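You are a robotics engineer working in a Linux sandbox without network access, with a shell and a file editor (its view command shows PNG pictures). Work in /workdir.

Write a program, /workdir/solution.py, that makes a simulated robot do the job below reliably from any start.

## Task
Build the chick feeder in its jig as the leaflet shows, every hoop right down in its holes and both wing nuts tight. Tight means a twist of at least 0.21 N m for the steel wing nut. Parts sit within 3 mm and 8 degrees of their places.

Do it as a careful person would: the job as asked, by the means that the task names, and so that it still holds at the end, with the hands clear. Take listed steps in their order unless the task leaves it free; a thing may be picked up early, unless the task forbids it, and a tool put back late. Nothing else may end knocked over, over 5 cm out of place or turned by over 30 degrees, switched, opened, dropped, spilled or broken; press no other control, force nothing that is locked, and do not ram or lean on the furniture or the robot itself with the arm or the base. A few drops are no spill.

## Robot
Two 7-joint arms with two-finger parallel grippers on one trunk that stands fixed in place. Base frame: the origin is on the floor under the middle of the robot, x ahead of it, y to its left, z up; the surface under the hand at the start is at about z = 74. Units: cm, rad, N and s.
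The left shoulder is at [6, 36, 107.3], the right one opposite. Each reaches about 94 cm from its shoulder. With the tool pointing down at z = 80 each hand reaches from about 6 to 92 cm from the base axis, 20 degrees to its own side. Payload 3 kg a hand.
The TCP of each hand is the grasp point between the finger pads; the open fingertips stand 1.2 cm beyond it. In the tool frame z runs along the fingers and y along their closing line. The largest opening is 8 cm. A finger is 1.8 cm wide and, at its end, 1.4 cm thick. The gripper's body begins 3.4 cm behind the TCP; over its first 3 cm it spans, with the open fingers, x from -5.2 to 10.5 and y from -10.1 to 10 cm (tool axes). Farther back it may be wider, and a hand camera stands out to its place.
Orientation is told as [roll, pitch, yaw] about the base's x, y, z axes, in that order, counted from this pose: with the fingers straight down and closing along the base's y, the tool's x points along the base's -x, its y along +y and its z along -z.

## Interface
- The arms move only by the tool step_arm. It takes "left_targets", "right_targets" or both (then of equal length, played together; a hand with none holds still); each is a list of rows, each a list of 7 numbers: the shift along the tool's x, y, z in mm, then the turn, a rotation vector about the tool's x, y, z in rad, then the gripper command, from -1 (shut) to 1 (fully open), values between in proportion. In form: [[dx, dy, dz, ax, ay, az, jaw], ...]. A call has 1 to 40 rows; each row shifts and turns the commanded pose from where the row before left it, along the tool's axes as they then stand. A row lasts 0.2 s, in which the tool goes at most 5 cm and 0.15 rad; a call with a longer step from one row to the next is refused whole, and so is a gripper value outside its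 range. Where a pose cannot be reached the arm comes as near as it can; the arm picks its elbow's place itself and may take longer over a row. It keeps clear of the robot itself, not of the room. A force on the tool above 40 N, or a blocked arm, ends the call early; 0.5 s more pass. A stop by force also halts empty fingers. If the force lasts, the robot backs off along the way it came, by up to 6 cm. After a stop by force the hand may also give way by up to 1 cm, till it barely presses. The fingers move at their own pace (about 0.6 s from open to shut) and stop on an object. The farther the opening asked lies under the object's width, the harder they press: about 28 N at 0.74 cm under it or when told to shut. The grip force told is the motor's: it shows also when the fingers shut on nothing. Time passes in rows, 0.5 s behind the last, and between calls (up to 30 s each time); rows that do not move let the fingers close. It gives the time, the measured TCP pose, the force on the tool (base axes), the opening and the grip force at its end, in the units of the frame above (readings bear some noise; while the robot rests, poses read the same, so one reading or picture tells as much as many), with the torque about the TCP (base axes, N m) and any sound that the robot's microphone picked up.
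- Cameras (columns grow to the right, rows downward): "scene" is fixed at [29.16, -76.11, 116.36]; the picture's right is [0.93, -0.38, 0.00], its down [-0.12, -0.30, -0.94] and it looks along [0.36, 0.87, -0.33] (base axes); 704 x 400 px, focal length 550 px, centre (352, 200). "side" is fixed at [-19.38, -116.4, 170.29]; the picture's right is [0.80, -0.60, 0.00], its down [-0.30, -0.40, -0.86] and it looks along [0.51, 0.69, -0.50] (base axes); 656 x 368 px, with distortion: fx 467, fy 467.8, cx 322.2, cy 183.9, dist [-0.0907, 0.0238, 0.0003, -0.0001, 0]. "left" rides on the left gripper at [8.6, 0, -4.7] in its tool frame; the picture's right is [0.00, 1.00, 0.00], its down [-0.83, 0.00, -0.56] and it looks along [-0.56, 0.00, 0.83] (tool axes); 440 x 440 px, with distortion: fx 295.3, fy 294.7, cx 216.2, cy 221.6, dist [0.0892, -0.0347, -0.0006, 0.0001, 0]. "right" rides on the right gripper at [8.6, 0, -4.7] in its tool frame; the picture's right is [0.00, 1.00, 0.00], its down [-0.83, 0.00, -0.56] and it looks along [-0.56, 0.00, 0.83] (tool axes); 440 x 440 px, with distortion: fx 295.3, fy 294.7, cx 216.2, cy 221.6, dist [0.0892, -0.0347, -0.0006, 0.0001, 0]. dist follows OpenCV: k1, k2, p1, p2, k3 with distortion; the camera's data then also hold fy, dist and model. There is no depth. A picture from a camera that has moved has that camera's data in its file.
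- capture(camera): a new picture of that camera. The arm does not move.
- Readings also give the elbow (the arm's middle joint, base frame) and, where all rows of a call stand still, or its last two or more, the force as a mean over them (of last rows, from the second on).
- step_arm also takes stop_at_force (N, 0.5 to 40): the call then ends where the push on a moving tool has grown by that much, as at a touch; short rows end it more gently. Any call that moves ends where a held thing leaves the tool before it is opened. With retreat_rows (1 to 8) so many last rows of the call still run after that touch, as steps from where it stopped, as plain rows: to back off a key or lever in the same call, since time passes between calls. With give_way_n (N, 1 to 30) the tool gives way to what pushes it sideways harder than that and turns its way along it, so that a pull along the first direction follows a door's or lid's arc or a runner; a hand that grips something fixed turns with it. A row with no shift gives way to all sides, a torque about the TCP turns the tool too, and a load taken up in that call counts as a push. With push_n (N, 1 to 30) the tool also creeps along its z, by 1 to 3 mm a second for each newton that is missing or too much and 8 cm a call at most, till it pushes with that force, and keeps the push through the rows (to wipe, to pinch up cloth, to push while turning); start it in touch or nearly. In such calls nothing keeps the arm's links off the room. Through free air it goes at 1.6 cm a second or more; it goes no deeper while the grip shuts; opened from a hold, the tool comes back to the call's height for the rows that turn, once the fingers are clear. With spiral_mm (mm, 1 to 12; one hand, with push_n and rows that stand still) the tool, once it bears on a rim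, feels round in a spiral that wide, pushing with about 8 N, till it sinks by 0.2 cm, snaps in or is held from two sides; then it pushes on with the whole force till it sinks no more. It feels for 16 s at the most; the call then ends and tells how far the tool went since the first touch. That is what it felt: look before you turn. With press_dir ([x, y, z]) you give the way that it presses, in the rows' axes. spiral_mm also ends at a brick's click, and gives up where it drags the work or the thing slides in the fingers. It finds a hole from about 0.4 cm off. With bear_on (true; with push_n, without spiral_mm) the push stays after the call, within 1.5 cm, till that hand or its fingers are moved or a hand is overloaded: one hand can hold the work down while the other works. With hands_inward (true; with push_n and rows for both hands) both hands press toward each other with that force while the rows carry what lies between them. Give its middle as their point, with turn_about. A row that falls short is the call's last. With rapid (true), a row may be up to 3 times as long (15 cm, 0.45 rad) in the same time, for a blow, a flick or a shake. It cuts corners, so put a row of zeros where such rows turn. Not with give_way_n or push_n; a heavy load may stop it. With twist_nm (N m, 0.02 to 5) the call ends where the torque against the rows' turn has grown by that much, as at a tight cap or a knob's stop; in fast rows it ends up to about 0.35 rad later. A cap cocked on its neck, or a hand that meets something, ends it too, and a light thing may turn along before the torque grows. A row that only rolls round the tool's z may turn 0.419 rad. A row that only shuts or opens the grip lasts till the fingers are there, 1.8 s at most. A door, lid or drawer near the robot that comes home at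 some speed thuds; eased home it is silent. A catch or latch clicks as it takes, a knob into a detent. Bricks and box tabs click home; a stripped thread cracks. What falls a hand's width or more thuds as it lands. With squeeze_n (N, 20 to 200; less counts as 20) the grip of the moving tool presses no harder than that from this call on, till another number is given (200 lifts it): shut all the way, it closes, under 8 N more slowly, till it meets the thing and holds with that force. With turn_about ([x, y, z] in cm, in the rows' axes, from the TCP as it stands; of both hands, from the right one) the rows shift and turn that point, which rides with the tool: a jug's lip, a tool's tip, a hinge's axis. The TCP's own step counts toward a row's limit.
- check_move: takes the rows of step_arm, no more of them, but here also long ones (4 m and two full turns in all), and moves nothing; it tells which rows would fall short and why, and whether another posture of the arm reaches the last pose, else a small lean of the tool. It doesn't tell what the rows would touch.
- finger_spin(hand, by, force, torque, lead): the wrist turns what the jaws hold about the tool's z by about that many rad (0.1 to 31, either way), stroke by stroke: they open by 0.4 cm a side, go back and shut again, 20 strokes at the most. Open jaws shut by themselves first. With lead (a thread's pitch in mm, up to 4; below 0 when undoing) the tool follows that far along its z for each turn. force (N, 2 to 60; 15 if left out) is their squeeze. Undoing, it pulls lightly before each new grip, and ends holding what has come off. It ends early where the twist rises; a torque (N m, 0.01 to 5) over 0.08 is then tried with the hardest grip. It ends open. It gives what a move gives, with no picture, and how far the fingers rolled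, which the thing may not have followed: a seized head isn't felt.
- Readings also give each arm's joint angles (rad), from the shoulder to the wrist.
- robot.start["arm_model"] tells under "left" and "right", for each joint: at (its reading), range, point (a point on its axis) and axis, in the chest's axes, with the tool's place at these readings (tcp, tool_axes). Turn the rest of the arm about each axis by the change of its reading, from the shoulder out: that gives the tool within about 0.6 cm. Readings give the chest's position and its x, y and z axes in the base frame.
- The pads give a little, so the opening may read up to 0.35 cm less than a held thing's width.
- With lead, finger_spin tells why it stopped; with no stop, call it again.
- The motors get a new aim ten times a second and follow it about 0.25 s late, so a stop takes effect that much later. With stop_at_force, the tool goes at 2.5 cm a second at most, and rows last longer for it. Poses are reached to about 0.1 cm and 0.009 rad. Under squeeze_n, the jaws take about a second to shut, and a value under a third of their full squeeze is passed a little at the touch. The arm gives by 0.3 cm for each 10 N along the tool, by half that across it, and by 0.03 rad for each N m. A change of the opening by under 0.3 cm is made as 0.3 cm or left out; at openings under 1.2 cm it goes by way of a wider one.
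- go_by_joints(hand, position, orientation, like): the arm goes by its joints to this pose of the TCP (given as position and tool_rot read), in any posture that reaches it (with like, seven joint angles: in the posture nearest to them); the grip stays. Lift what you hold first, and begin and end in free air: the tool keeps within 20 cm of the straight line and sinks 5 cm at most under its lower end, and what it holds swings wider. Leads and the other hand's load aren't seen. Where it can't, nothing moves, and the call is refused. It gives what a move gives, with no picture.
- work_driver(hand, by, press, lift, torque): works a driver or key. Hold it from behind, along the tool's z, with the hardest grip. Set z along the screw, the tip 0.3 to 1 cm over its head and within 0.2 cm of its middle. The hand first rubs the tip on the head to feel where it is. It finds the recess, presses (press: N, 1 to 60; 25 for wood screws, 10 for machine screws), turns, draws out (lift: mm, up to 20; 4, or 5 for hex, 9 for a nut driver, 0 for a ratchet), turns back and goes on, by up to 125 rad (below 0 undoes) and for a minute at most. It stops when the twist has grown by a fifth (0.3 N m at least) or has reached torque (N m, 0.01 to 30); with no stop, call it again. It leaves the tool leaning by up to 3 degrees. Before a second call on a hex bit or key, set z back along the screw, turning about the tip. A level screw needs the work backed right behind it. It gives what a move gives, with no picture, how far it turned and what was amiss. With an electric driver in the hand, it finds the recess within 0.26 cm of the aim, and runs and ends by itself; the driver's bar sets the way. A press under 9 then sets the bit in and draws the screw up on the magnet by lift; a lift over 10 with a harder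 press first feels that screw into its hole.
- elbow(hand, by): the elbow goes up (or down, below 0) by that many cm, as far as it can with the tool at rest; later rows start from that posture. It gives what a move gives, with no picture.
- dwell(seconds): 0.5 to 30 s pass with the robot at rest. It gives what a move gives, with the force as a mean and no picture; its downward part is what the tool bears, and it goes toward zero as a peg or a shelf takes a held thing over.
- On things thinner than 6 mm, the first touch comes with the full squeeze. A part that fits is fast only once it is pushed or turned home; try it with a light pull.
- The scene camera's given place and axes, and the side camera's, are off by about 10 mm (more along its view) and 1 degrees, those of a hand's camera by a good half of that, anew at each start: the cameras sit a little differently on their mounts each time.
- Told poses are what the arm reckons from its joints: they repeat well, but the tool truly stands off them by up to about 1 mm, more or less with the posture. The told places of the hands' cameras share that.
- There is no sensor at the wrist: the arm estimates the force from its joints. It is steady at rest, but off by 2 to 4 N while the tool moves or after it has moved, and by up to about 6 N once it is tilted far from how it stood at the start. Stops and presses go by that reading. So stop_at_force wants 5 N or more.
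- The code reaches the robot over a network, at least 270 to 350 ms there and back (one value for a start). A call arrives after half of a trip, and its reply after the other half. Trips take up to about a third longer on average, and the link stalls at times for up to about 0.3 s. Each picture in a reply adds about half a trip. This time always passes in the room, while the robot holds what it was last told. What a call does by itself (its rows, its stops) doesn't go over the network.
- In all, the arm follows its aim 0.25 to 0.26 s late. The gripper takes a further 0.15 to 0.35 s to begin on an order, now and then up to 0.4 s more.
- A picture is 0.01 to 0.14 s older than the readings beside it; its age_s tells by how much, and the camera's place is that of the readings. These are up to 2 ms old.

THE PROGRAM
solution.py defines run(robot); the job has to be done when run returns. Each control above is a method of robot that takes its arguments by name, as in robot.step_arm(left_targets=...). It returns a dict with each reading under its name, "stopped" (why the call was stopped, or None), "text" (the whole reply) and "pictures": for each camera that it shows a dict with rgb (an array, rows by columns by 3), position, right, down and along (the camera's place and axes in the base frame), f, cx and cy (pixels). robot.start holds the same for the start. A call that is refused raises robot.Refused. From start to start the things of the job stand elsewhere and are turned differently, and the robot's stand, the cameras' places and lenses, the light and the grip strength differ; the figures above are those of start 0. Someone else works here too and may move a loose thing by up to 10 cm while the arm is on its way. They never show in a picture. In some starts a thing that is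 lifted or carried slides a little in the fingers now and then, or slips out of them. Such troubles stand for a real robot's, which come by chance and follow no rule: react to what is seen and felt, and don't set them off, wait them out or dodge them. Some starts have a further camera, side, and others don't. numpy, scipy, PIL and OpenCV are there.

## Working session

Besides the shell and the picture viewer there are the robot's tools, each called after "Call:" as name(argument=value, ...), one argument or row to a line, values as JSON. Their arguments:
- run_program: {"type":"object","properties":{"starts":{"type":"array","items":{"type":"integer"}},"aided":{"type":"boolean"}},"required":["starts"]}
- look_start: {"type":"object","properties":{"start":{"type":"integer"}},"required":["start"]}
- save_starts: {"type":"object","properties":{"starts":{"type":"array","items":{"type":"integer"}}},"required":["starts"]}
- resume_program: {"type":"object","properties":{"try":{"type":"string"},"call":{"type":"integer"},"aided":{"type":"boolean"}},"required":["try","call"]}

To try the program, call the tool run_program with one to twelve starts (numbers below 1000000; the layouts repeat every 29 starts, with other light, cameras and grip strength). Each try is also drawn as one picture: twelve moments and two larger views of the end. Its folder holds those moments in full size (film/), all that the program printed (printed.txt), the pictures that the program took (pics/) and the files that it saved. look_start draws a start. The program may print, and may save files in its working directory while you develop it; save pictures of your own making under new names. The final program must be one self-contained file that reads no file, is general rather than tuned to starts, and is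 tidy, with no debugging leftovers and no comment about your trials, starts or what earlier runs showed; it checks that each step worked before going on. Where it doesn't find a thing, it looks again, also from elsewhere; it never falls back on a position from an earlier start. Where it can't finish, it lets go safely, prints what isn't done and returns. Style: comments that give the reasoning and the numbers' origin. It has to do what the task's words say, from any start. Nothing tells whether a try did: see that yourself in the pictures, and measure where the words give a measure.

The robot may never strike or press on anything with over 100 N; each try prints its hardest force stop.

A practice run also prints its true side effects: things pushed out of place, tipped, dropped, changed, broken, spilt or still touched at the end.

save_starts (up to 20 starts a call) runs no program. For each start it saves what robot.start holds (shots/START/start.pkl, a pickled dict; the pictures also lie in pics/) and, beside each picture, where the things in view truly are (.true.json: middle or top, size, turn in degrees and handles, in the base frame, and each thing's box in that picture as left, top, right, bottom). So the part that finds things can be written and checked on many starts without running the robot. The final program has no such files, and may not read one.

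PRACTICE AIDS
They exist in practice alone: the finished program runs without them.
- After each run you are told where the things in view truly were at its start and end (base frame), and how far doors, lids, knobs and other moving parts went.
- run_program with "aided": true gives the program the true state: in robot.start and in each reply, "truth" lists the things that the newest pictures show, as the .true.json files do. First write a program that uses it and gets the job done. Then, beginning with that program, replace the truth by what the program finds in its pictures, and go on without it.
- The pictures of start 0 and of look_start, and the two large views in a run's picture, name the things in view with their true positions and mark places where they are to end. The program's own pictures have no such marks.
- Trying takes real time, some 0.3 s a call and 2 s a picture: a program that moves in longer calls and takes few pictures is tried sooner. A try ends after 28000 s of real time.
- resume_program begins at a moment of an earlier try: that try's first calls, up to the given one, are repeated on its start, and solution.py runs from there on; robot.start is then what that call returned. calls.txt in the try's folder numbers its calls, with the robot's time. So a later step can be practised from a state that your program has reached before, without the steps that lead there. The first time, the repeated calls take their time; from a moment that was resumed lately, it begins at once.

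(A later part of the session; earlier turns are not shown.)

```bash
cd /workdir && cat src/30_hand.py src/35_parts.py src/40_trough.py
```

```text
# ------------------------------------------------------------------ the arms

class Hand:
    """One arm.  Rows continue from the commanded pose, so that is tracked as `aim`."""

    def __init__(self, robot, side):
        self.robot, self.side = robot, side
        self.sign = 1 if side == "left" else -1
        self.mount = np.zeros(6)         # the camera's true place in its told frame
        self.trough = None               # as this arm reckons; the arms differ by up to 1 mm
        self.hues = None                 # of steel and of the bench, in this camera's colour cast
        self.read(robot.start)
        self.aim, self.jaw = self.pose, 8.0
        self.held, self.hold = None, None   # a thing, and its pose in the tool frame

    def read(self, reply):
        self.reply = reply
        rotation = Rotation.from_euler("xyz", reply[self.side + "_tool_rot"]).as_matrix()
        self.pose = Pose(reply[self.side + "_position"], rotation @ TOOL_DOWN)
        self.joints = np.array(reply[self.side + "_joint angles"])
        self.force = np.array(reply[self.side + "_ft_force"])
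        self.moment = np.array(reply[self.side + "_moment"])
        self.opening = reply[self.side + "_opening"]

    def rows(self, path, start):
        rows = []
        for pose in path:
            step = start.inv() @ pose
            rows.append([*map(float, step.p * 10), *map(float, Rotation.from_matrix(step.R).as_rotvec()),
                         float(np.clip(self.jaw / 4 - 1, -1, 1))])
            start = pose
        return rows

    def follow(self, path, **options):
        """Plays a list of poses, one a row.  Returns why it was stopped, or None."""
        for first in range(0, len(path), 40):
            part, start = path[first:first + 40], self.aim
            self.read(self.robot.step_arm(**{self.side + "_targets": self.rows(part, start)}, **options))
            self.aim = part[-1]
            if self.held and self.jaw == 0 and (self.opening < 0.04 or "left the tool" in (self.reply["stopped"] or "")):
                thing, self.held, self.aim = self.held, None, self.pose
                thing.pose = self.pose @ self.hold
                raise Mishap(thing, "slipped out of the jaws")
            if self.reply["stopped"]:
                self.aim = self.pose
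                return self.reply["stopped"]
            if norm(self.pose.p - self.aim.p) > 1.0:
                self.aim = self.pose
                return "out of reach"
            if not options and norm(start.p - self.aim.p) > 0.15:
                # The commanded pose creeps, and each move scatters by 0.3 mm: so trust each reading in part.
                off = self.aim.inv() @ self.pose
                self.aim = self.aim.nudged(0.4 * np.r_[off.p, Rotation.from_matrix(off.R).as_rotvec()])
        return None

    def line(self, goal, step=4.0, start=None, twist=8.0):
        """Poses along the straight way to a goal; a row may go 5 cm and 8.6 degrees."""
        start = start or self.aim
        spin = Rotation.from_matrix(start.R.T @ goal.R).as_rotvec()
        n = max(1, int(np.ceil(max(norm(goal.p - start.p) / step, np.degrees(norm(spin)) / twist) - 1e-6)))
        return [Pose(start.p + (goal.p - start.p) * i / n, start.R @ Rotation.from_rotvec(spin * i / n).as_matrix())
                for i in range(1, n + 1)]

    def move(self, goal, step=4.0, **options):
        return self.follow(self.line(goal, step), **options)

    def swing(self, goal, start=None):
        """Like line(), but turning about the vertical the way that the wrist's range allows."""
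        start = start or self.aim
        (yaw0, lean0), (yaw1, lean1) = self.split(start), self.split(goal)
        tilt = Rotation.from_matrix(lean0.T @ lean1).as_rotvec()
        n = max(1, int(np.ceil(max(norm(goal.p - start.p) / 4, (abs(yaw1 - yaw0) + np.degrees(norm(tilt))) / 8))))
        return [Pose(start.p + (goal.p - start.p) * t,
                     turn(Z, yaw0 + (yaw1 - yaw0) * t) @ lean0 @ Rotation.from_rotvec(tilt * t).as_matrix())
                for t in np.arange(1, n + 1) / n]

    def split(self, pose):
        """A tool's yaw, unwrapped about the middle of the wrist's range, and the lean that is left."""
        yaw = bearing(pose.R[:, 1]) - 90
        middle = self.middle_yaw(pose.p)
        return middle + wrap(yaw - middle), turn(Z, -yaw) @ pose.R

    def middle_yaw(self, p):
        # The last joint's range is centred 45 degrees off the arm's own bearing.
        return bearing(p - SHOULDER[self.side]) - 45 * self.sign

    def slack(self, pose):
        """How far the arm stays short of its full stretch or fold, and the wrist of its stops (a cm for 5 degrees)."""
        # From the arm's model: the wrist lies 21 cm behind the TCP and 8.8 cm off the tool's axis, 21.3 to
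        # 71.9 cm from the shoulder; the upper arm spans 32.7 cm, the forearm 39.3 cm with its axis 12 degrees
        # lower; and the hand can point 33 degrees above that axis.
        shoulder = SHOULDER[self.side]
        inward = pose.inv()(shoulder) * [1, 1, 0]
        wrist = pose(8.8 * inward / norm(inward) - 21 * Z) - shoulder
        span, out = norm(wrist), heading(bearing(pose.p - shoulder))
        bend = np.arccos(np.clip((span ** 2 + 39.3 ** 2 - 32.7 ** 2) / (2 * 39.3 * span), -1, 1))
        raised = np.degrees(np.arctan2(pose.R[:, 2] @ out, -pose.R[2, 2]) - np.arctan2(wrist @ out, -wrist[2]) + bend) + 12
        return min(71.9 - span, span - 21.3, (33 - raised) / 5, (160 - abs(self.split(pose)[0] - self.middle_yaw(pose.p))) / 5)

    @property
    def twisted(self):
        """With the wrist near the shoulder's axis, the first and third joints wind up against each other."""
        return abs(self.joints[2]) > 1.0

    def untwist(self):
        """Back to the posture with the elbow straight up; for free air only."""
        like = [float(np.radians(bearing(self.pose.p - SHOULDER[self.side]))), -0.3, 0.0, 2.5, 0.0, 1.0, 0.0]
        try:
            self.read(self.robot.go_by_joints(hand=self.side, position=self.reply[self.side + "_position"],
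                                              orientation=self.reply[self.side + "_tool_rot"], like=like))
        except self.robot.Refused as refusal:
            print(f"the {self.side} arm keeps its posture: {refusal}")
        self.aim = self.pose

    def press(self, goal, force, step=0.1):
        """Goes slowly to a goal and stops at a touch.  At 0.5 cm/s the arm's lag adds some 6 N."""
        return self.follow(self.line(goal, step), stop_at_force=force)

    def grip(self, opening):
        self.jaw = opening
        return self.follow([self.aim])

    def settle(self, goal, back=Z):
        """Arrives within about 0.5 mm.  The arm ignores steps under 1 mm, so it comes in by 2.5 mm steps."""
        for _ in range(3):
            stopped = self.follow(self.line(goal.shifted(0.5 * back), 1.0) + [goal.shifted(0.25 * back), goal])
            if stopped or (norm(self.pose.p - goal.p) < 0.08 and angle_between(self.pose.R, goal.R) < 0.4):
                break
        return stopped

    def solids(self):
        return [(self.pose, low, high) for low, high, _ in zip(*hand_boxes(self.opening))]

    def look(self):
        picture = self.robot.capture(camera=self.side)["pictures"][self.side]
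        return View(picture, self.mount, self.opening, self.hues)


def viewpoint(target, distance, yaw=0.0, pitch=0.0):
    """The tool pose from which the hand camera looks at a target."""
    R = down(yaw, pitch)
    return Pose(target - R @ (CAMERA_ALONG * distance + CAMERA_AT), R)



# ----------------------------------------------------------------- the parts

def box_corners(low, high):
    pick = np.array(list(itertools.product((False, True), repeat=3)))
    return np.where(pick, high[:, None], low[:, None])


class Part:
    """A shape: its outline for the cameras, and boxes (low, high) and their surface points for planning."""

    def __init__(self, outline, boxes, opaque=True):
        self.outline, self.opaque = outline, opaque
        self.boxes = np.array(boxes, float)
        clouds = []
        for low, high in self.boxes:
            axes = [np.linspace(a, b, int(np.ceil((b - a) / 0.7)) + 1) for a, b in zip(low, high)]
            grid = np.stack(np.meshgrid(*axes), -1).reshape(-1, 3)
            clouds.append(grid[((grid == low) | (grid == high)).any(1)])
        self.cloud = np.vstack(clouds)

    def solids(self, pose):
        return [(pose, low, high) for low, high in self.boxes] if self.opaque else []


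def solid(*boxes):
    return Part(Outline(*(cuboid(low, high) for low, high in boxes)), boxes)


def ring(centre, radius, faces, pieces=12):
    corners = [centre + radius * heading(360 * i / pieces) for i in range(pieces + 1)]
    return Outline(*(edge(a, b, faces((a + b) / 2 - centre)) for a, b in zip(corners, corners[1:])))


# Partition: origin in the middle of its top edge, x along that edge.
PARTITION_HEIGHT = 4.8
PARTITION = solid(([-2.7, -0.08, -PARTITION_HEIGHT], [2.7, 0.08, 0]))
# Its block: origin on the bench, x across the two slots.
BLOCK = solid(([-4, -3.5, 0], [4, 3.5, 2]))
BLOCK_PLACES = [flat([x, 0, 5.6], 90) for x in (-2, 2)]

# Hoop: origin on the wire's axis in the middle of its flat top, x toward a leg.
HOOP_LEG, HOOP_DROP = 3.45, 5.6
HOOP_BENDS = [[-HOOP_LEG, 0, -HOOP_DROP], [-HOOP_LEG, 0, -1.98], [-1.33, 0, 0],
              [1.33, 0, 0], [HOOP_LEG, 0, -1.98], [HOOP_LEG, 0, -HOOP_DROP]]
HOOP_WIRE = Outline(*(edge(a, b, radius=0.15) for a, b in zip(HOOP_BENDS, HOOP_BENDS[1:])))
HOOP_TIPS = Outline(*(edge([3.59 * k, -0.06, -HOOP_DROP], [3.59 * k, 0.06, -HOOP_DROP], (k * X, k * X), spacing=0.02)
                      for k in (-1, 1)))
HOOP = Part(Outline(HOOP_WIRE, HOOP_TIPS), [(p - 0.13, p + 0.13) for p in HOOP_WIRE.points[::3]], opaque=False)
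# Their rack: origin on the bench, x along the row.
RACK = solid(([-13, -4.75, 0], [13, 4.75, 1.8]))
RACK_PLACES = [flat([(i - 3.5) * 3.2, 0, 6.2], 90) for i in range(8)]

# Bracket: origin under its hole, x away from the upright.
UPRIGHT, SLOT_BOTTOM, BRACKET_HEIGHT = -4.17, 10.9, 12.4
FORK = [[2, 0.2], [2, 11], [1.15, BRACKET_HEIGHT], [0.5, BRACKET_HEIGHT], [0.28, 11.9], [0.28, SLOT_BOTTOM]]
BRACKET = Part(Outline(prism([[UPRIGHT - 0.1, k * y, z] for k in (1, -1) for y, z in FORK[::k]], 0.2 * X, ribs=False),
                       cuboid([UPRIGHT - 0.1, -2, 0], [1.83, 2, 0.2]), ring(0.2 * Z, 0.35, lambda out: (Z, Z))),
               [([UPRIGHT - 0.1, -2, 0], [1.83, 2, 0.2]), ([UPRIGHT - 0.1, -2, 0], [UPRIGHT + 0.1, 2, SLOT_BOTTOM]),
                ([UPRIGHT - 0.1, -1.5, SLOT_BOTTOM], [UPRIGHT + 0.1, -0.4, BRACKET_HEIGHT]),
                ([UPRIGHT - 0.1, 0.4, SLOT_BOTTOM], [UPRIGHT + 0.1, 1.5, BRACKET_HEIGHT])])

# Bar: origin in its middle, x along it.
BAR_HALF, PIN_RADIUS = 0.85, 0.2
BAR = Part(Outline(cuboid([-12, -BAR_HALF, -BAR_HALF], [12, BAR_HALF, BAR_HALF], 0.3),
                   *(edge([12.1 * k, 0, 0], [13.3 * k, 0, 0], radius=PIN_RADIUS) for k in (-1, 1))),
           [([-12, -BAR_HALF, -BAR_HALF], [12, BAR_HALF, BAR_HALF]), ([-13.4, -0.1, -0.1], [13.4, 0.1, 0.1])])

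# Wing nut: origin in the middle of its base, x along the wings.
NUT_RADIUS, NUT_BODY, NUT_HEIGHT, WING_REACH, WING_LEVEL = 0.7, 0.97, 2.0, 1.54, 1.3
WING = np.array([[0.68, 0, 0.33], [1.2, 0, 0.55], [WING_REACH, 0, WING_LEVEL], [1.47, 0, 1.8], [1.3, 0, 1.98],
                 [0.84, 0, 1.92], [0.55, 0, NUT_BODY]])
WINGS = [prism(WING * [k, 1, 1] - 0.13 * Y, 0.26 * Y, 0.15, ribs=False) for k in (-1, 1)]
NUT_RIMS = Outline(ring(0 * Z, NUT_RADIUS, lambda out: (out, -Z), 20), ring(NUT_BODY * Z, NUT_RADIUS, lambda out: (out, Z), 20))
NUT = Part(Outline(*(wing.where(np.abs(wing.points[:, 0]) + wing.points[:, 2].clip(NUT_BODY) > NUT_RADIUS + NUT_BODY) for wing in WINGS),
                   NUT_RIMS, ring(0 * Z, 0.31, lambda out: (-Z, -Z)), ring(NUT_BODY * Z, 0.31, lambda out: (Z, Z)),
                   edge(0.05 * Z, 0.9 * Z, radius=NUT_RADIUS, spacing=0.12)),
           [([-0.62, -0.3, 0], [0.62, 0.3, NUT_BODY]), ([-0.3, -0.62, 0], [0.3, 0.62, NUT_BODY]),
            ([0.8, -0.13, 0.65], [1.4, 0.13, 1.9]), ([-1.4, -0.13, 0.65], [-0.8, 0.13, 1.9])])
NUT_PIECES = [NUT_RIMS.points] + [wing.points for wing in WINGS]
NUT_SPOT = solid(([-1.7, -1.7, 0], [1.7, 1.7, NUT_HEIGHT]))   # a nut that has not been seen closely yet

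# Leaflet: an A3 sheet that leans back; origin in the middle of its lower edge, x along it, z up the sheet.
LEAFLET_LEAN = 27.0
LEAFLET = Part(Outline(edge([-21, 0, 0], [21, 0, 0], spacing=0.6),
                       *(edge([x, 0, 0], [x, 0, 20], spacing=0.6) for x in (-21, 21))),
               [([-21, 0, 0], [21, 0.2, 29.7])])

# Trough in its jig: origin in the middle at the rim's height, x along it to the robot's left.
RIM = 5.35                               # above the bench
FLOOR, END_PLATE, STUD_TOP = -3.68, -3.85, -2.15
GUIDE, STUD = 5.6, 16.55
HOLE_PITCH, HOLE_SPAN, HOLE_DIAMETER = 2.8, 6.9, 0.45
HOLES = np.array([[(i - 3.5) * HOLE_PITCH, side * HOLE_SPAN / 2, 0] for i in range(8) for side in (-1, 1)])
TROUGH_HALF = Outline(edge([-11.8, 4.137, 0], [11.8, 4.137, 0], (Z, Y), spacing=0.5),
                      edge([-11.8, 2.785, 0], [11.8, 2.785, 0], (Z, -Y), spacing=0.5),
                      edge([12.01, -2.5, 0], [12.01, 2.5, 0], (Z, -X)), edge([12.18, -3.9, 0], [12.18, 3.9, 0], (Z, X)),
                      edge([18.98, -4.7, END_PLATE], [18.98, 4.7, END_PLATE], (Z, Z)),
                      *(edge([13, y, END_PLATE], [18.7, y, END_PLATE], (Z, Z)) for y in (-4.99, 4.99)),
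                      edge([STUD, 0, -3.5], [STUD, 0, -2.3], radius=0.3, spacing=0.1),
                      *(ring(hole, 0.24, lambda out: (Z, Z), 8) for hole in HOLES[::2]))
TROUGH_BOXES = [([-12.1, 2.85, FLOOR], [12.1, 4.1, 0]), ([12.04, -4.1, FLOOR], [12.17, 4.1, 0]),
                ([-20.6, 5.1, -RIM], [20.6, 6.6, -3.15]), ([19.1, -6.6, -RIM], [20.6, 6.6, -3.15]),
                ([0, -6.6, -RIM], [20.6, 6.6, -4.0])]
TROUGH = Part(Outline(TROUGH_HALF, TROUGH_HALF.placed(flat([0, 0, 0], 180))),
              TROUGH_BOXES + [([-x1, -y1, z0], [-x0, -y0, z1]) for (x0, y0, z0), (x1, y1, z1) in TROUGH_BOXES])


PARTS = {"partition": PARTITION, "block": BLOCK, "hoop": HOOP, "rack": RACK, "bracket": BRACKET,
         "nut": NUT, "bar": BAR, "leaflet": LEAFLET}
STOCK = {"block": ("partition", BLOCK_PLACES), "rack": ("hoop", RACK_PLACES)}


def hand_boxes(opening):
    """The hand in its tool frame: boxes, and the room that each should keep around it."""
    half = opening / 2
    boxes = [([-0.9, half, -0.6], [0.9, half + 1.4, FINGERTIP], 0.12),
             ([-1.1, half + 0.1, -3.4], [1.1, half + 2.5, -0.6], 0.15)]
    boxes += [([x0, -y1, z0], [x1, -y0, z1], room) for (x0, y0, z0), (x1, y1, z1), room in boxes]
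    boxes += [([-2.2, -10.2, -6], [2.2, 10.2, -3.4], 0.5), ([-3.0, -10.2, -11], [3.0, 10.2, -6], 0.5),   # body
              ([-5.2, -2.2, -8.7], [-2.8, 2.2, -4.4], 0.4),                                              # box on its back
              ([8.2, -1.5, -7], [10.3, 1.5, -3.7], 0.4), ([2, -1.5, -10], [11.3, 1.5, -5.2], 0.4),       # camera, stalk
              ([-4.5, -8, -17], [8, 8, -11], 0.6), ([-8, -8, -28], [8, 8, -17], 1.0)]                    # wrist
    return [np.array(column, float) for column in zip(*boxes)]


def box_gaps(points, low, high):
    """For each box, its distance from the nearest of some points; negative if one is inside."""
    if not len(points):
        return np.full(len(low), np.inf)
    out = np.maximum(low[:, None] - points, points - high[:, None])
    return (norm(np.maximum(out, 0)) + np.minimum(out.max(2), 0)).min(1)

# ------------------------------------------------ calibrating on the trough

# The dark side of the two shut pads, in the tool frame.
SHUT_PADS = Outline(*(edge([0.9, y, -0.35], [0.9, y, 0.85], spacing=0.1) for y in (-0.821, 0.821)),
                    *(edge([0.9, -0.65, z], [0.9, 0.65, z], spacing=0.1) for z in (1.022, -0.488)))


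def see_holes(view, trough):
    """Pairs (index, pixel) of the rim's holes that show near where a trough pose puts them."""
    found = []
    for i, place in enumerate(trough(HOLES)):
        if view.shows(view.project(place), 8):
            centre = dot_centre(view, place, HOLE_DIAMETER)
            if centre is not None:
                found.append((i, view.project(centre)))
    return found


def search_trough(view, rim_z):
    """Looks for the hole pattern anywhere in a picture; returns a rough pose and the holes seen."""
    dots = dark_dots(view, rim_z, HOLE_DIAMETER)
    if len(dots) < 13:
        return None, []
    tree, design, best = cKDTree(dots), np.c_[HOLES[:, :2], np.ones(16)], (13, None, None, None)
    # Any two dots may be the end holes of a row.  The camera is not calibrated yet,
    # so the scale may be 10 % off, and an affine map takes up the skew.
    for a, b in np.argwhere(np.abs(norm(dots[:, None] - dots[None]) / (7 * HOLE_PITCH) - 1) < 0.1):
        along = (dots[b] - dots[a]) / (7 * HOLE_PITCH)
        places = dots[a] + (HOLES - HOLES[0])[:, :2] @ [along, np.cross(Z, along)]
        for reach in (0.7, 0.35, 0.25):
            gap, index = tree.query(places)
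            near = gap < reach
            if near.sum() < 11:
                break
            affine = np.linalg.lstsq(design[near], dots[index[near]], rcond=None)[0]
            places = design @ affine
        else:
            score = np.sum(1 - gap[near])
            if score > best[0] and np.sum(near[:2]) and np.sum(near[-2:]):
                best = (score, affine, near, index)
    _, affine, near, index = best
    if affine is None:
        return None, []
    order = np.arange(16) if affine[0, 1] > 0 else np.arange(16)[::-1]
    seen = [(order[i], dot_centre(view, dots[index[i]], HOLE_DIAMETER)) for i in np.flatnonzero(near)]
    return flat(affine[2], bearing(affine[0]) % 180), [(i, view.project(c)) for i, c in seen if c is not None]


def fit_mount(sightings, trough, pads=None):
    """Fits the trough's pose and the camera's mount to holes seen from several sides.

    pads: a picture, the pads' edge points in it and what match_edges found for them.
    """
    def errors(v):
        holes = flat(v[:3], v[3])(HOLES)
        out = [v[4:7] / 3, v[7:] / 0.06]   # a weak pull toward the told mount
        for view, seen in sightings:
            view.cam = view.told.nudged(v[4:])
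            out.append((view.project(holes[[i for i, _ in seen]]) - [uv for _, uv in seen]).ravel())
        if pads:
            view, points, (index, pixels, normal, weight) = pads
            out.append(2 * weight * ((view.project(points[index]) - pixels) * normal).sum(1))
        return np.concatenate(out)

    fit = least_squares(errors, np.r_[trough.p, trough.yaw, np.zeros(6)], loss="soft_l1", f_scale=0.4, x_scale="jac")
    return flat(fit.x[:3], fit.x[3]), fit.x[4:], np.median(np.abs(errors(fit.x)[6:]))


def find_trough(hand):
    """A rough pose, from pictures taken ever farther from the middle of the bench."""
    for x, y in ((62, -7), (62, 8), (62, -22), (50, -7), (70, -7), (55, 22), (55, -36)):
        hand.follow(hand.swing(viewpoint(np.array([x, y, BENCH + RIM]), 33, 0, 15)))
        trough, _ = search_trough(hand.look(), BENCH + RIM)
        if trough is not None:
            return trough
    raise Trouble("the trough was not found")


def calibrate(hand, trough):
    """Finds the hand camera's true mount, which may be 1.5 cm and a degree off the told one."""
    hand.jaw = 0.0
    shots = []
    # Turns tell where the camera sits, shifts how it is turned: along, distance, yaw, pitch.
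    for along, distance, yaw, pitch in ((0, 24, -70, 10), (0, 21, 0, 15), (9, 22, 0, 12), (-9, 22, 0, 12),
                                        (0, 28, 25, 0), (0, 24, 80, 15), (0, 25, 140, 20)):
        hand.follow(hand.swing(viewpoint(trough([along, 0, 0]), distance, -hand.sign * yaw, pitch)))
        shots.append((hand.look(), hand.pose))
    found = [(view, *search_trough(view, trough.p[2])) for view, _ in shots]
    found = [(view, pose, seen) for view, pose, seen in found if seen]
    if len(found) < 3:
        raise Trouble("the trough's holes do not show well enough to calibrate on")
    trough, mount, _ = fit_mount([(view, seen) for view, _, seen in found], found[0][1])
    for reach in (7, 3):
        for view, _ in shots:
            view.cam = view.told.nudged(mount)
        sightings = [(view, see_holes(view, trough)) for view, _ in shots]
        sightings = [(view, seen) for view, seen in sightings if seen]
        # The shut pads tie the camera to the true fingers, whatever the joints tell.
        view, tool = next((view, tool) for view, tool in shots[1:] if view in dict(sightings))
        pads = SHUT_PADS.placed(tool)
        trough, mount, error = fit_mount(sightings, trough, (view, pads.points, match_edges(view, pads, reach, anywhere=True)))
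    if error > 0.5:
        raise Trouble("the camera's calibration does not fit")
    hand.trough, hand.mount = trough, mount
    # The colour cast differs between cameras: take the hues of the trough's floor and of the bench around the jig.
    around = patch(Pose([0, 0, -RIM]), 24, 16, 0.5)
    areas = patch(Pose([0, 0, FLOOR]), 11, 2, 0.5), around[np.abs(around[..., 1]) > 8][None]
    hand.hues = [np.median(np.vstack([view.sample(view.hue, trough(area))[view.shows(view.project(trough(area)))]
                                      for view, _ in shots]), axis=0) for area in areas]


def locate_trough(views, trough, blockers=()):
    """The trough's pose in close pictures, or None.  It has 2 mm of play in its jig."""
    place = lambda v: flat(trough.p + v[:3], trough.yaw + v[3])
    pose, share = fit_outline(views, TROUGH.outline, place, np.array([0.2, 0.2, 0.03, 0.5]), (5, 3, 2, 1.5),
                              lambda pose: TROUGH.solids(pose) + list(blockers))
    return pose if share > 0.5 else None
```

```bash
cd /workdir && cat src/50_bench.py src/55_search.py
```

```text
# ------------------------------------------- the bench, and moving about over it

class Thing:
    def __init__(self, name, part, pose):
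        self.name, self.part, self.pose = name, part, pose
        self.holder = None               # the rack or block that it stands in
        self.seat = None                 # its pose on the trough, once it is built in

    @property
    def middle(self):
        return self.pose(self.part.cloud.mean(0))

    @property
    def top(self):
        return self.pose(self.part.cloud)[:, 2].max()


class Bench:
    """What stands where, and the two hands that work among it."""

    def __init__(self, robot):
        self.robot = robot
        self.left, self.right = self.hands = Hand(robot, "left"), Hand(robot, "right")
        self.things, self.height = [], BENCH

    def add(self, name, part, pose):
        self.things.append(Thing(name, part, pose))
        return self.things[-1]

    def other(self, hand):
        return self.left if hand is self.right else self.right

    def standing(self, without=()):
        return [t for t in self.things if t.pose is not None and t not in without
                and all(t is not hand.held for hand in self.hands)]

    def cloud(self, without=()):
        return np.vstack([np.zeros((0, 3))] + [t.pose(t.part.cloud) for t in self.standing(without)])

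    def blockers(self, without=()):
        """Boxes that hide what lies behind them."""
        return [box for t in self.standing(without) for box in t.part.solids(t.pose)]

    def room(self, poses, opening, cloud, load=None):
        """The least room, beyond what it needs, around the hand and its load (part, hold) at some poses."""
        low, high, needed = hand_boxes(opening)
        corners, least = box_corners(low, high), 3.0
        for pose in poses:
            points = pose.inv()(cloud)
            near = (np.abs(points - [2, 0, -13]) < [14, 14, 18]).all(1)
            # The fingers work close to things on purpose, so a millimetre counts for more there;
            # and the bench's height is known so well that it only has to be cleared.
            least = min(least, ((box_gaps(points[near], low, high) - needed) * np.where(needed < 0.2, 4, 1)).min(),
                        1 + (pose(corners)[..., 2].min(1) - self.height - needed).min() * 8)
            if load:
                part, hold = load
                bounds = part.cloud.min(0)[None], part.cloud.max(0)[None]
                # A load may slide down by 2 cm in the jaws, so it wants three times the room.
                least = min(least, (box_gaps((pose @ hold).inv()(cloud), *bounds)[0] - 0.3) / 3)
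        return least

    def travel(self, hand, goal, polite=True):
        """Takes a hand to a goal.  If the arm gets stuck, it rises, takes its usual posture and tries once more."""
        if polite:
            self.make_way(hand, goal)
            if hand.twisted and not hand.held:
                self.park(hand)
        stopped = hand.follow(self.route(hand, goal))
        if stopped:
            note(f"STUCK {hand.side} {stopped[:30]} at {hand.pose.p} for {goal.p} {hand.joints} {hand.reply['text'][-300:]}")
            hand.move(Pose(at_height(hand.aim.p, max(hand.aim.p[2], self.height + 28)), hand.aim.R))
            hand.untwist()
            stopped = hand.follow(self.route(hand, goal))
        if stopped:
            raise Trouble(f"the {hand.side} arm is stuck: {stopped}")

    def route(self, hand, goal):
        """Poses on a free way to a goal: up, across and down, no higher than it has to."""
        cloud, load = self.cloud(), hand.held and (hand.held.part, hand.hold)
        opening = max(hand.jaw, hand.opening)
        # Where the ends themselves are cramped, the way need not be roomier than they are.
        wanted = min(1.0, self.room([hand.aim, goal], opening, cloud, load) - 0.05)
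        best = (-np.inf, None)
        for back, rise in itertools.product((0, 6, 14), (0, 3, 7, 12, 18)):
            level = max(hand.aim.p[2], goal.p[2]) + rise
            ends = [Pose(at_height(end.p, level) - back * X * (end.p[0] > 62), end.R) for end in (hand.aim, goal)]
            if back == rise == 0 and self.room(hand.swing(goal), opening, cloud, load) > 2:
                ends = [hand.aim, goal]
            legs = hand.line(ends[0]), hand.swing(ends[1], ends[0]), hand.line(goal, start=ends[1])
            path = sum(legs, [])
            halves = [hand.line(b, 2.0, a) for a, b in zip([hand.aim] + path, path)]
            merit = min(self.room(sum(halves, []), opening, cloud, load) - wanted,
                        min(map(hand.slack, path)) - min(1.0, hand.slack(goal), hand.slack(hand.aim)) + 0.3)
            if merit > best[0]:
                best = (merit, legs)
            if merit >= 0:
                break
        if best[0] < -0.5 - max(wanted, 0):
            raise Trouble(f"there is no free way for the {hand.side} hand")
        # The arm lags a quarter of a second: a row's rest at each corner keeps it from cutting across.
        path, start = [], hand.aim
        for leg in best[1]:
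            if norm(leg[-1].p - start.p) + angle_between(leg[-1].R, start.R) > 1e-3:
                path += path[-1:] + leg
            start = leg[-1]
        return path or [goal]

    def parking(self, hand):
        return Pose([40, 42 * hand.sign, self.height + 30], down())

    def park(self, hand):
        if norm(hand.aim.p - self.parking(hand).p) > 1:
            self.travel(hand, self.parking(hand), polite=False)
        if hand.twisted and not hand.held:
            hand.untwist()

    def make_way(self, hand, goal):
        """Sends the other hand off if it is near this one's way."""
        other = self.other(hand)
        way = np.linspace(hand.aim.p, goal.p, 12)
        beyond = (way[:, 1].max() - other.aim.p[1]) if hand is self.right else (other.aim.p[1] - way[:, 1].min())
        if not other.held and (beyond > -8 or norm((way - other.aim.p)[:, :2]).min() < 24):
            self.park(other)


# ------------------------------------------------------ searching for things

CELL = 0.4                               # of the search grid
WORK_AREA = (30, 96), (-60, 52)          # what the arms reach of the bench


def sheet(half_x, half_y, z, step=1.0):
    return patch(Pose([0, 0, z]), half_x, half_y, step).reshape(-1, 3)


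def fence(half_x, half_y, z, step=1.0):
    """Points along a rectangle's sides."""
    corners = np.array([[-1, -1, 1], [1, -1, 1], [1, 1, 1], [-1, 1, 1], [-1, -1, 1]]) * [half_x, half_y, z]
    return np.vstack([edge(a, b, spacing=step).points for a, b in zip(corners, corners[1:])])


def up_the_leaflet(xs, heights):
    return np.array([[x, z * np.tan(np.radians(LEAFLET_LEAN)), z] for x in xs for z in heights])


# For each kind: its material, points that should show it, points that should not, and the yaws to try.
LOOKS = {
    "leaflet": ("paper", up_the_leaflet(np.linspace(-20.3, 20.3, 15), (0.8, 3)),
                np.vstack([up_the_leaflet(np.linspace(-20, 20, 15), [-0.8]),
                           up_the_leaflet((-22.5, -21.8, 21.8, 22.5), (0, 0.8, 3))]), np.arange(-130, -49, 2)),
    "rack": ("pine", sheet(12.6, 4.2, 1.8, 1.4), fence(13.8, 5.6, 1.8), np.arange(0, 180, 3)),
    "block": ("pine", sheet(3.3, 3.3, 2, 1.1), fence(4.9, 4.4, 2), np.arange(0, 180, 6)),
    "bar": ("red", sheet(11.6, 0.4, 1.2, 0.4)[::2], fence(13, 1.9, 1.2), np.arange(0, 180, 2)),
    "bracket": ("steel", np.vstack([sheet(2.4, 1.6, 0.2, 0.8) - 1.2 * X,
                                    [[UPRIGHT, y, z] for y in (-1.4, -0.5, 0.5, 1.4) for z in (2, 5, 8, 10.5)]]),
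                np.vstack([[[2.5, y, 0.2] for y in np.linspace(-2, 2, 7)],
                           [[x, y, 0.2] for x in np.linspace(-2, 2, 6) for y in (-2.6, 2.6)],
                           [[UPRIGHT, y, z] for y in (-2.7, 2.7) for z in (5, 8, 10.5)]]), np.arange(0, 360, 6)),
    "nut": ("steel", sheet(0.8, 0.4, 1, 0.4), fence(2.2, 1.8, 1, 0.8), np.arange(0, 180, 30)),
}


def covered(view, things, grow=3):
    """A mask of the pixels in which known things or the fingers show."""
    mask = np.zeros(view.bright.shape, np.uint8)
    for thing in things:
        solids = thing.part.boxes if thing.part.opaque else [(thing.part.cloud.min(0), thing.part.cloud.max(0))]
        for low, high in solids:
            points = thing.pose(np.vstack([cuboid(low, high, 1.5).points, box_corners(np.array([low]), np.array([high]))[0]]))
            seen = view.cam.inv()(points)
            points = points[np.abs(seen[:, :2]).max(1) < 1.3 * seen[:, 2]]   # as far out as the lens's model holds
            if len(points) > 2:
                cv2.fillConvexPoly(mask, cv2.convexHull(np.round(view.project(points)).astype(np.int32)), 1)
    mask = cv2.dilate(mask, np.ones((2 * grow + 1,) * 2))
    return (mask > 0) | ~view.shows(np.indices(mask.shape)[::-1].transpose(1, 2, 0), 1)


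def candidates(views, kind, known, height, area=WORK_AREA, count=4):
    """The best few (score, flat pose) at which the pictures' colours look like a thing of some kind."""
    material, inside, outside, yaws = LOOKS[kind]
    rim = int(np.abs(np.vstack([inside, outside])[:, :2]).max() * 1.1 / CELL) + 4
    xs, ys = (np.arange(low - rim * CELL, high + rim * CELL, CELL) for low, high in area)
    seen = [(~covered(view, known)).astype(np.float32) for view in views]
    images = [np.dstack([view.material(material) * clear, clear]) for view, clear in zip(views, seen)]
    maps = {}
    for z in set(np.r_[inside[:, 2], outside[:, 2]]):
        grid = np.stack(np.meshgrid(xs, ys, [height + z], indexing="ij"), -1)[:, :, 0]
        total = sum(view.sample(image, grid) for view, image in zip(views, images))
        # What no picture shows counts as rather not of that material.
        maps[z] = (total[..., 0] - 0.4 * np.maximum(1 - total[..., 1], 0)) / np.maximum(total[..., 1], 1)
    best = np.full((len(xs) - 2 * rim, len(ys) - 2 * rim), -np.inf, np.float32)
    best_yaw = np.zeros_like(best)
    for yaw in yaws:
        score = np.zeros_like(best)
        for points, weight in ((inside, 0.5 / len(inside)), (outside, -0.5 / len(outside))):
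            cells = np.round(points @ turn(Z, yaw).T / CELL).astype(int) + rim
            for (i, j, _), z in zip(cells, points[:, 2]):
                score += weight * maps[z][i:i + len(best), j:j + best.shape[1]]
        best_yaw[score > best] = yaw
        best = np.maximum(best, score)
    found = []
    for _ in range(count):
        i, j = np.unravel_index(best.argmax(), best.shape)
        found.append((float(best[i, j]), flat([xs[i + rim], ys[j + rim], height], best_yaw[i, j])))
        best[max(i - 5, 0):i + 6, max(j - 5, 0):j + 6] = -np.inf
    return found


def best_fit(views, outline, guesses, solids, blockers):
    """Of several rough poses (score, pose), the one that fits colours and edges best: (merit, pose)."""
    fits = []
    for score, guess in guesses:
        pose, share = fit_outline(views, outline, sliding(guess), np.array([0.5, 0.5, 4]), (7, 4, 2),
                                  lambda pose: solids(pose) + blockers)
        fits.append((min(score, 0.8) + share - 1 if score > 0.2 else -1, pose))
    return max(fits, key=lambda fit: fit[0])


def identify(bench, views, kind, area=WORK_AREA):
    """Adds to the bench the thing of some kind that shows best beside the known ones; returns it or None."""
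    known, blockers = bench.standing(), bench.blockers()
    part, guesses = PARTS[kind], candidates(views, kind, known, bench.height, area, 8 if kind == "nut" else 3)
    outline = part.outline
    if kind == "nut":
        # Too small for more than its place from afar.  Grey patches on the bench's far edge are less likely.
        score, pose = max(guesses, key=lambda guess: guess[0] - 0.3 * (norm(guess[1].p[:2]) > 88))
        return bench.add(kind, NUT_SPOT, pose) if score > 0.35 else None
    if kind == "leaflet":
        guesses = [(score, pose @ Pose([0, 0, 0], turn(X, -LEAFLET_LEAN))) for score, pose in guesses]
    elif kind == "bar":
        guesses = [(score, pose.shifted(BAR_HALF * Z)) for score, pose in guesses]
    elif kind == "block":                # nearly square, so its colours leave a quarter turn open
        guesses += [(score, pose.turned(Z, 90, pose.p)) for score, pose in guesses]
    elif kind == "bracket":              # its upright may mirror the wood, so the colours leave open at which end it is
        guesses += [(score, pose.turned(Z, 180, pose(-1.22 * X))) for score, pose in guesses]
    merit, pose = best_fit(views, outline, guesses, part.solids, blockers)
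    if merit < -0.1:
        return None
    thing = bench.add(kind, part, pose)
    if kind in STOCK:
        take_stock(bench, views, thing)
    return thing


def take_stock(bench, views, holder):
    """Adds the hoops that stand in a rack, or the partitions in a block."""
    kind, places = STOCK[holder.name]
    part = PARTS[kind]
    for place in places:
        blockers = bench.blockers()
        pose, share = fit_outline(views, part.outline, sliding(holder.pose @ place), np.array([0.1, 0.1, 0.5]), (4, 2),
                                  lambda pose: part.solids(pose) + blockers)
        if share > 0.45:
            bench.add(kind, part, pose).holder = holder


def overview(bench, hand, spots, distance=38):
    """Pictures of the bench around some spots (x, y, pitch), from high above all that stands on it."""
    views = []
    for x, y, pitch in spots:
        pose = viewpoint(np.array([x, y, bench.height]), distance, 0, pitch)
        while hand.slack(pose) < 1.5 and abs(pose.p[0] - 50) > 2:
            pose = pose.shifted(2 * np.sign(50 - pose.p[0]) * X)
        hand.jaw = 8.0
        bench.travel(hand, pose)
        views.append(hand.look())
    return views


def close_looks(bench, hand, thing, target, count=2, nearest=15.0):
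    """Pictures of a spot on a thing, from as near as there is room and from sides well apart."""
    cloud, blockers, options = bench.cloud(), bench.blockers([thing]), []
    for distance, yaw, pitch in itertools.product(nearest + np.array([0, 4, 8, 13]), range(-120, 121, 30), (-10, 5, 20, 35)):
        pose = viewpoint(target, distance, yaw, pitch)
        eye = pose(CAMERA_AT)
        if hand.slack(pose) > 1.5 and pose.p[2] > target[2] + 3:
            options.append((distance + abs(yaw) / 30 + abs(pitch - 5) / 10, pose, (eye - target) / distance))
    around = target + [[0, 0, 0.5], [1.2, 0, 0], [-1.2, 0, 0], [0, 1.2, 0], [0, -1.2, 0]]
    around = around[[all(box_gaps(pose.inv()([point]), low[None], high[None])[0] > 0.4 for pose, low, high in blockers)
                     for point in around]]
    views, taken = [], []
    for _, pose, way in sorted(options, key=lambda option: option[0]):
        if (all(way @ other < np.cos(np.radians(32)) for other in taken) and not hidden(around, pose(CAMERA_AT), blockers).any()
                and bench.room([pose], 8, cloud) > 0.8):
            hand.jaw = 8.0
            bench.travel(hand, pose)
            views.append(hand.look())
            taken.append(way)
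            if len(views) == count:
                break
    return views


def match_shape(views, pieces, material, rests, centre, reach, known, step=0.06):
    """Slides the silhouette of some convex pieces over close pictures, for each of some poses that they may rest in.

    Returns (share, pose), the best first; the share of the silhouette that shows the material runs from -1 to 1.
    """
    middle = np.vstack(pieces).mean(0)
    size = 1.5 * norm(np.vstack(pieces) - middle).max()
    level = Pose(at_height(centre, np.mean([rest(middle)[2] for rest in rests])))
    grid, n = patch(level, reach + size, reach + size, step), int(size / step)
    maps = [view.sample(np.where(covered(view, known, 1), -0.1, view.material(material)).astype(np.float32), grid)
            for view in views]
    found = []
    for rest in rests:
        pose, total, area = rest.shifted(at_height(centre - rest(middle), 0)), 0, 0
        for view, seen in zip(views, maps):
            mask = np.zeros((2 * n + 1, 2 * n + 1), np.uint8)
            for piece in pieces:
                way = pose(piece) - view.cam.p
                cast = view.cam.p + way * ((level.p[2] - view.cam.p[2]) / way[:, 2:]) - level.p
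                cv2.fillConvexPoly(mask, cv2.convexHull(np.int32(16 * (cast[:, 1::-1] / step + n))), 1, shift=4)
            total, area = total + cv2.matchTemplate(seen, mask.astype(np.float32), cv2.TM_CCORR), area + int(mask.sum())
        i, j = np.unravel_index(total.argmax(), total.shape)
        found.append((total[i, j], total[i, j] / area, pose.shifted(grid[i + n, j + n] - level.p)))
    return [match[1:] for match in sorted(found, key=lambda match: -match[0])]


def survey(bench, wanted):
    """Looks over the whole bench for things of some kinds; a second time, nearer, for any still missing."""
    missing, views = list(wanted), []
    for distance, spots in ((38, ((48, 8, 22), (48, 33, 22), (74, 30, 26), (74, 6, 28), (76, 4, 4))),
                            (30, ((42, 2, 22), (42, 24, 22), (50, 46, 22), (66, 46, 22), (62, 26, 34),
                                  (80, 36, 22), (80, 18, 22), (78, 2, 26)))):
        for hand in bench.hands:
            views += overview(bench, hand, [(x, y * hand.sign, pitch) for x, y, pitch in spots], distance)
        # Large things first: what they hide is then left out of the search for the small ones.
        missing = [kind for kind in missing if identify(bench, views, kind) is None]
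        if not missing:
            break
    return missing


def find_again(bench, thing):
    """Forgets where a thing was and looks for it: near there, else everywhere."""
    thing = thing.holder or thing
    bench.things = [t for t in bench.things if thing not in (t, t.holder)]
    x, y = thing.pose.p[:2]
    hand = bench.left if y > 0 else bench.right
    views = overview(bench, hand, [(min(x, 78), y - 7, 26), (min(x, 78), y + 7, 10)], 34)
    if not identify(bench, views, thing.name, ((x - 14, x + 14), (y - 14, y + 14))) and survey(bench, [thing.name]):
        raise Trouble(f"the {thing.name} is not to be found")
```

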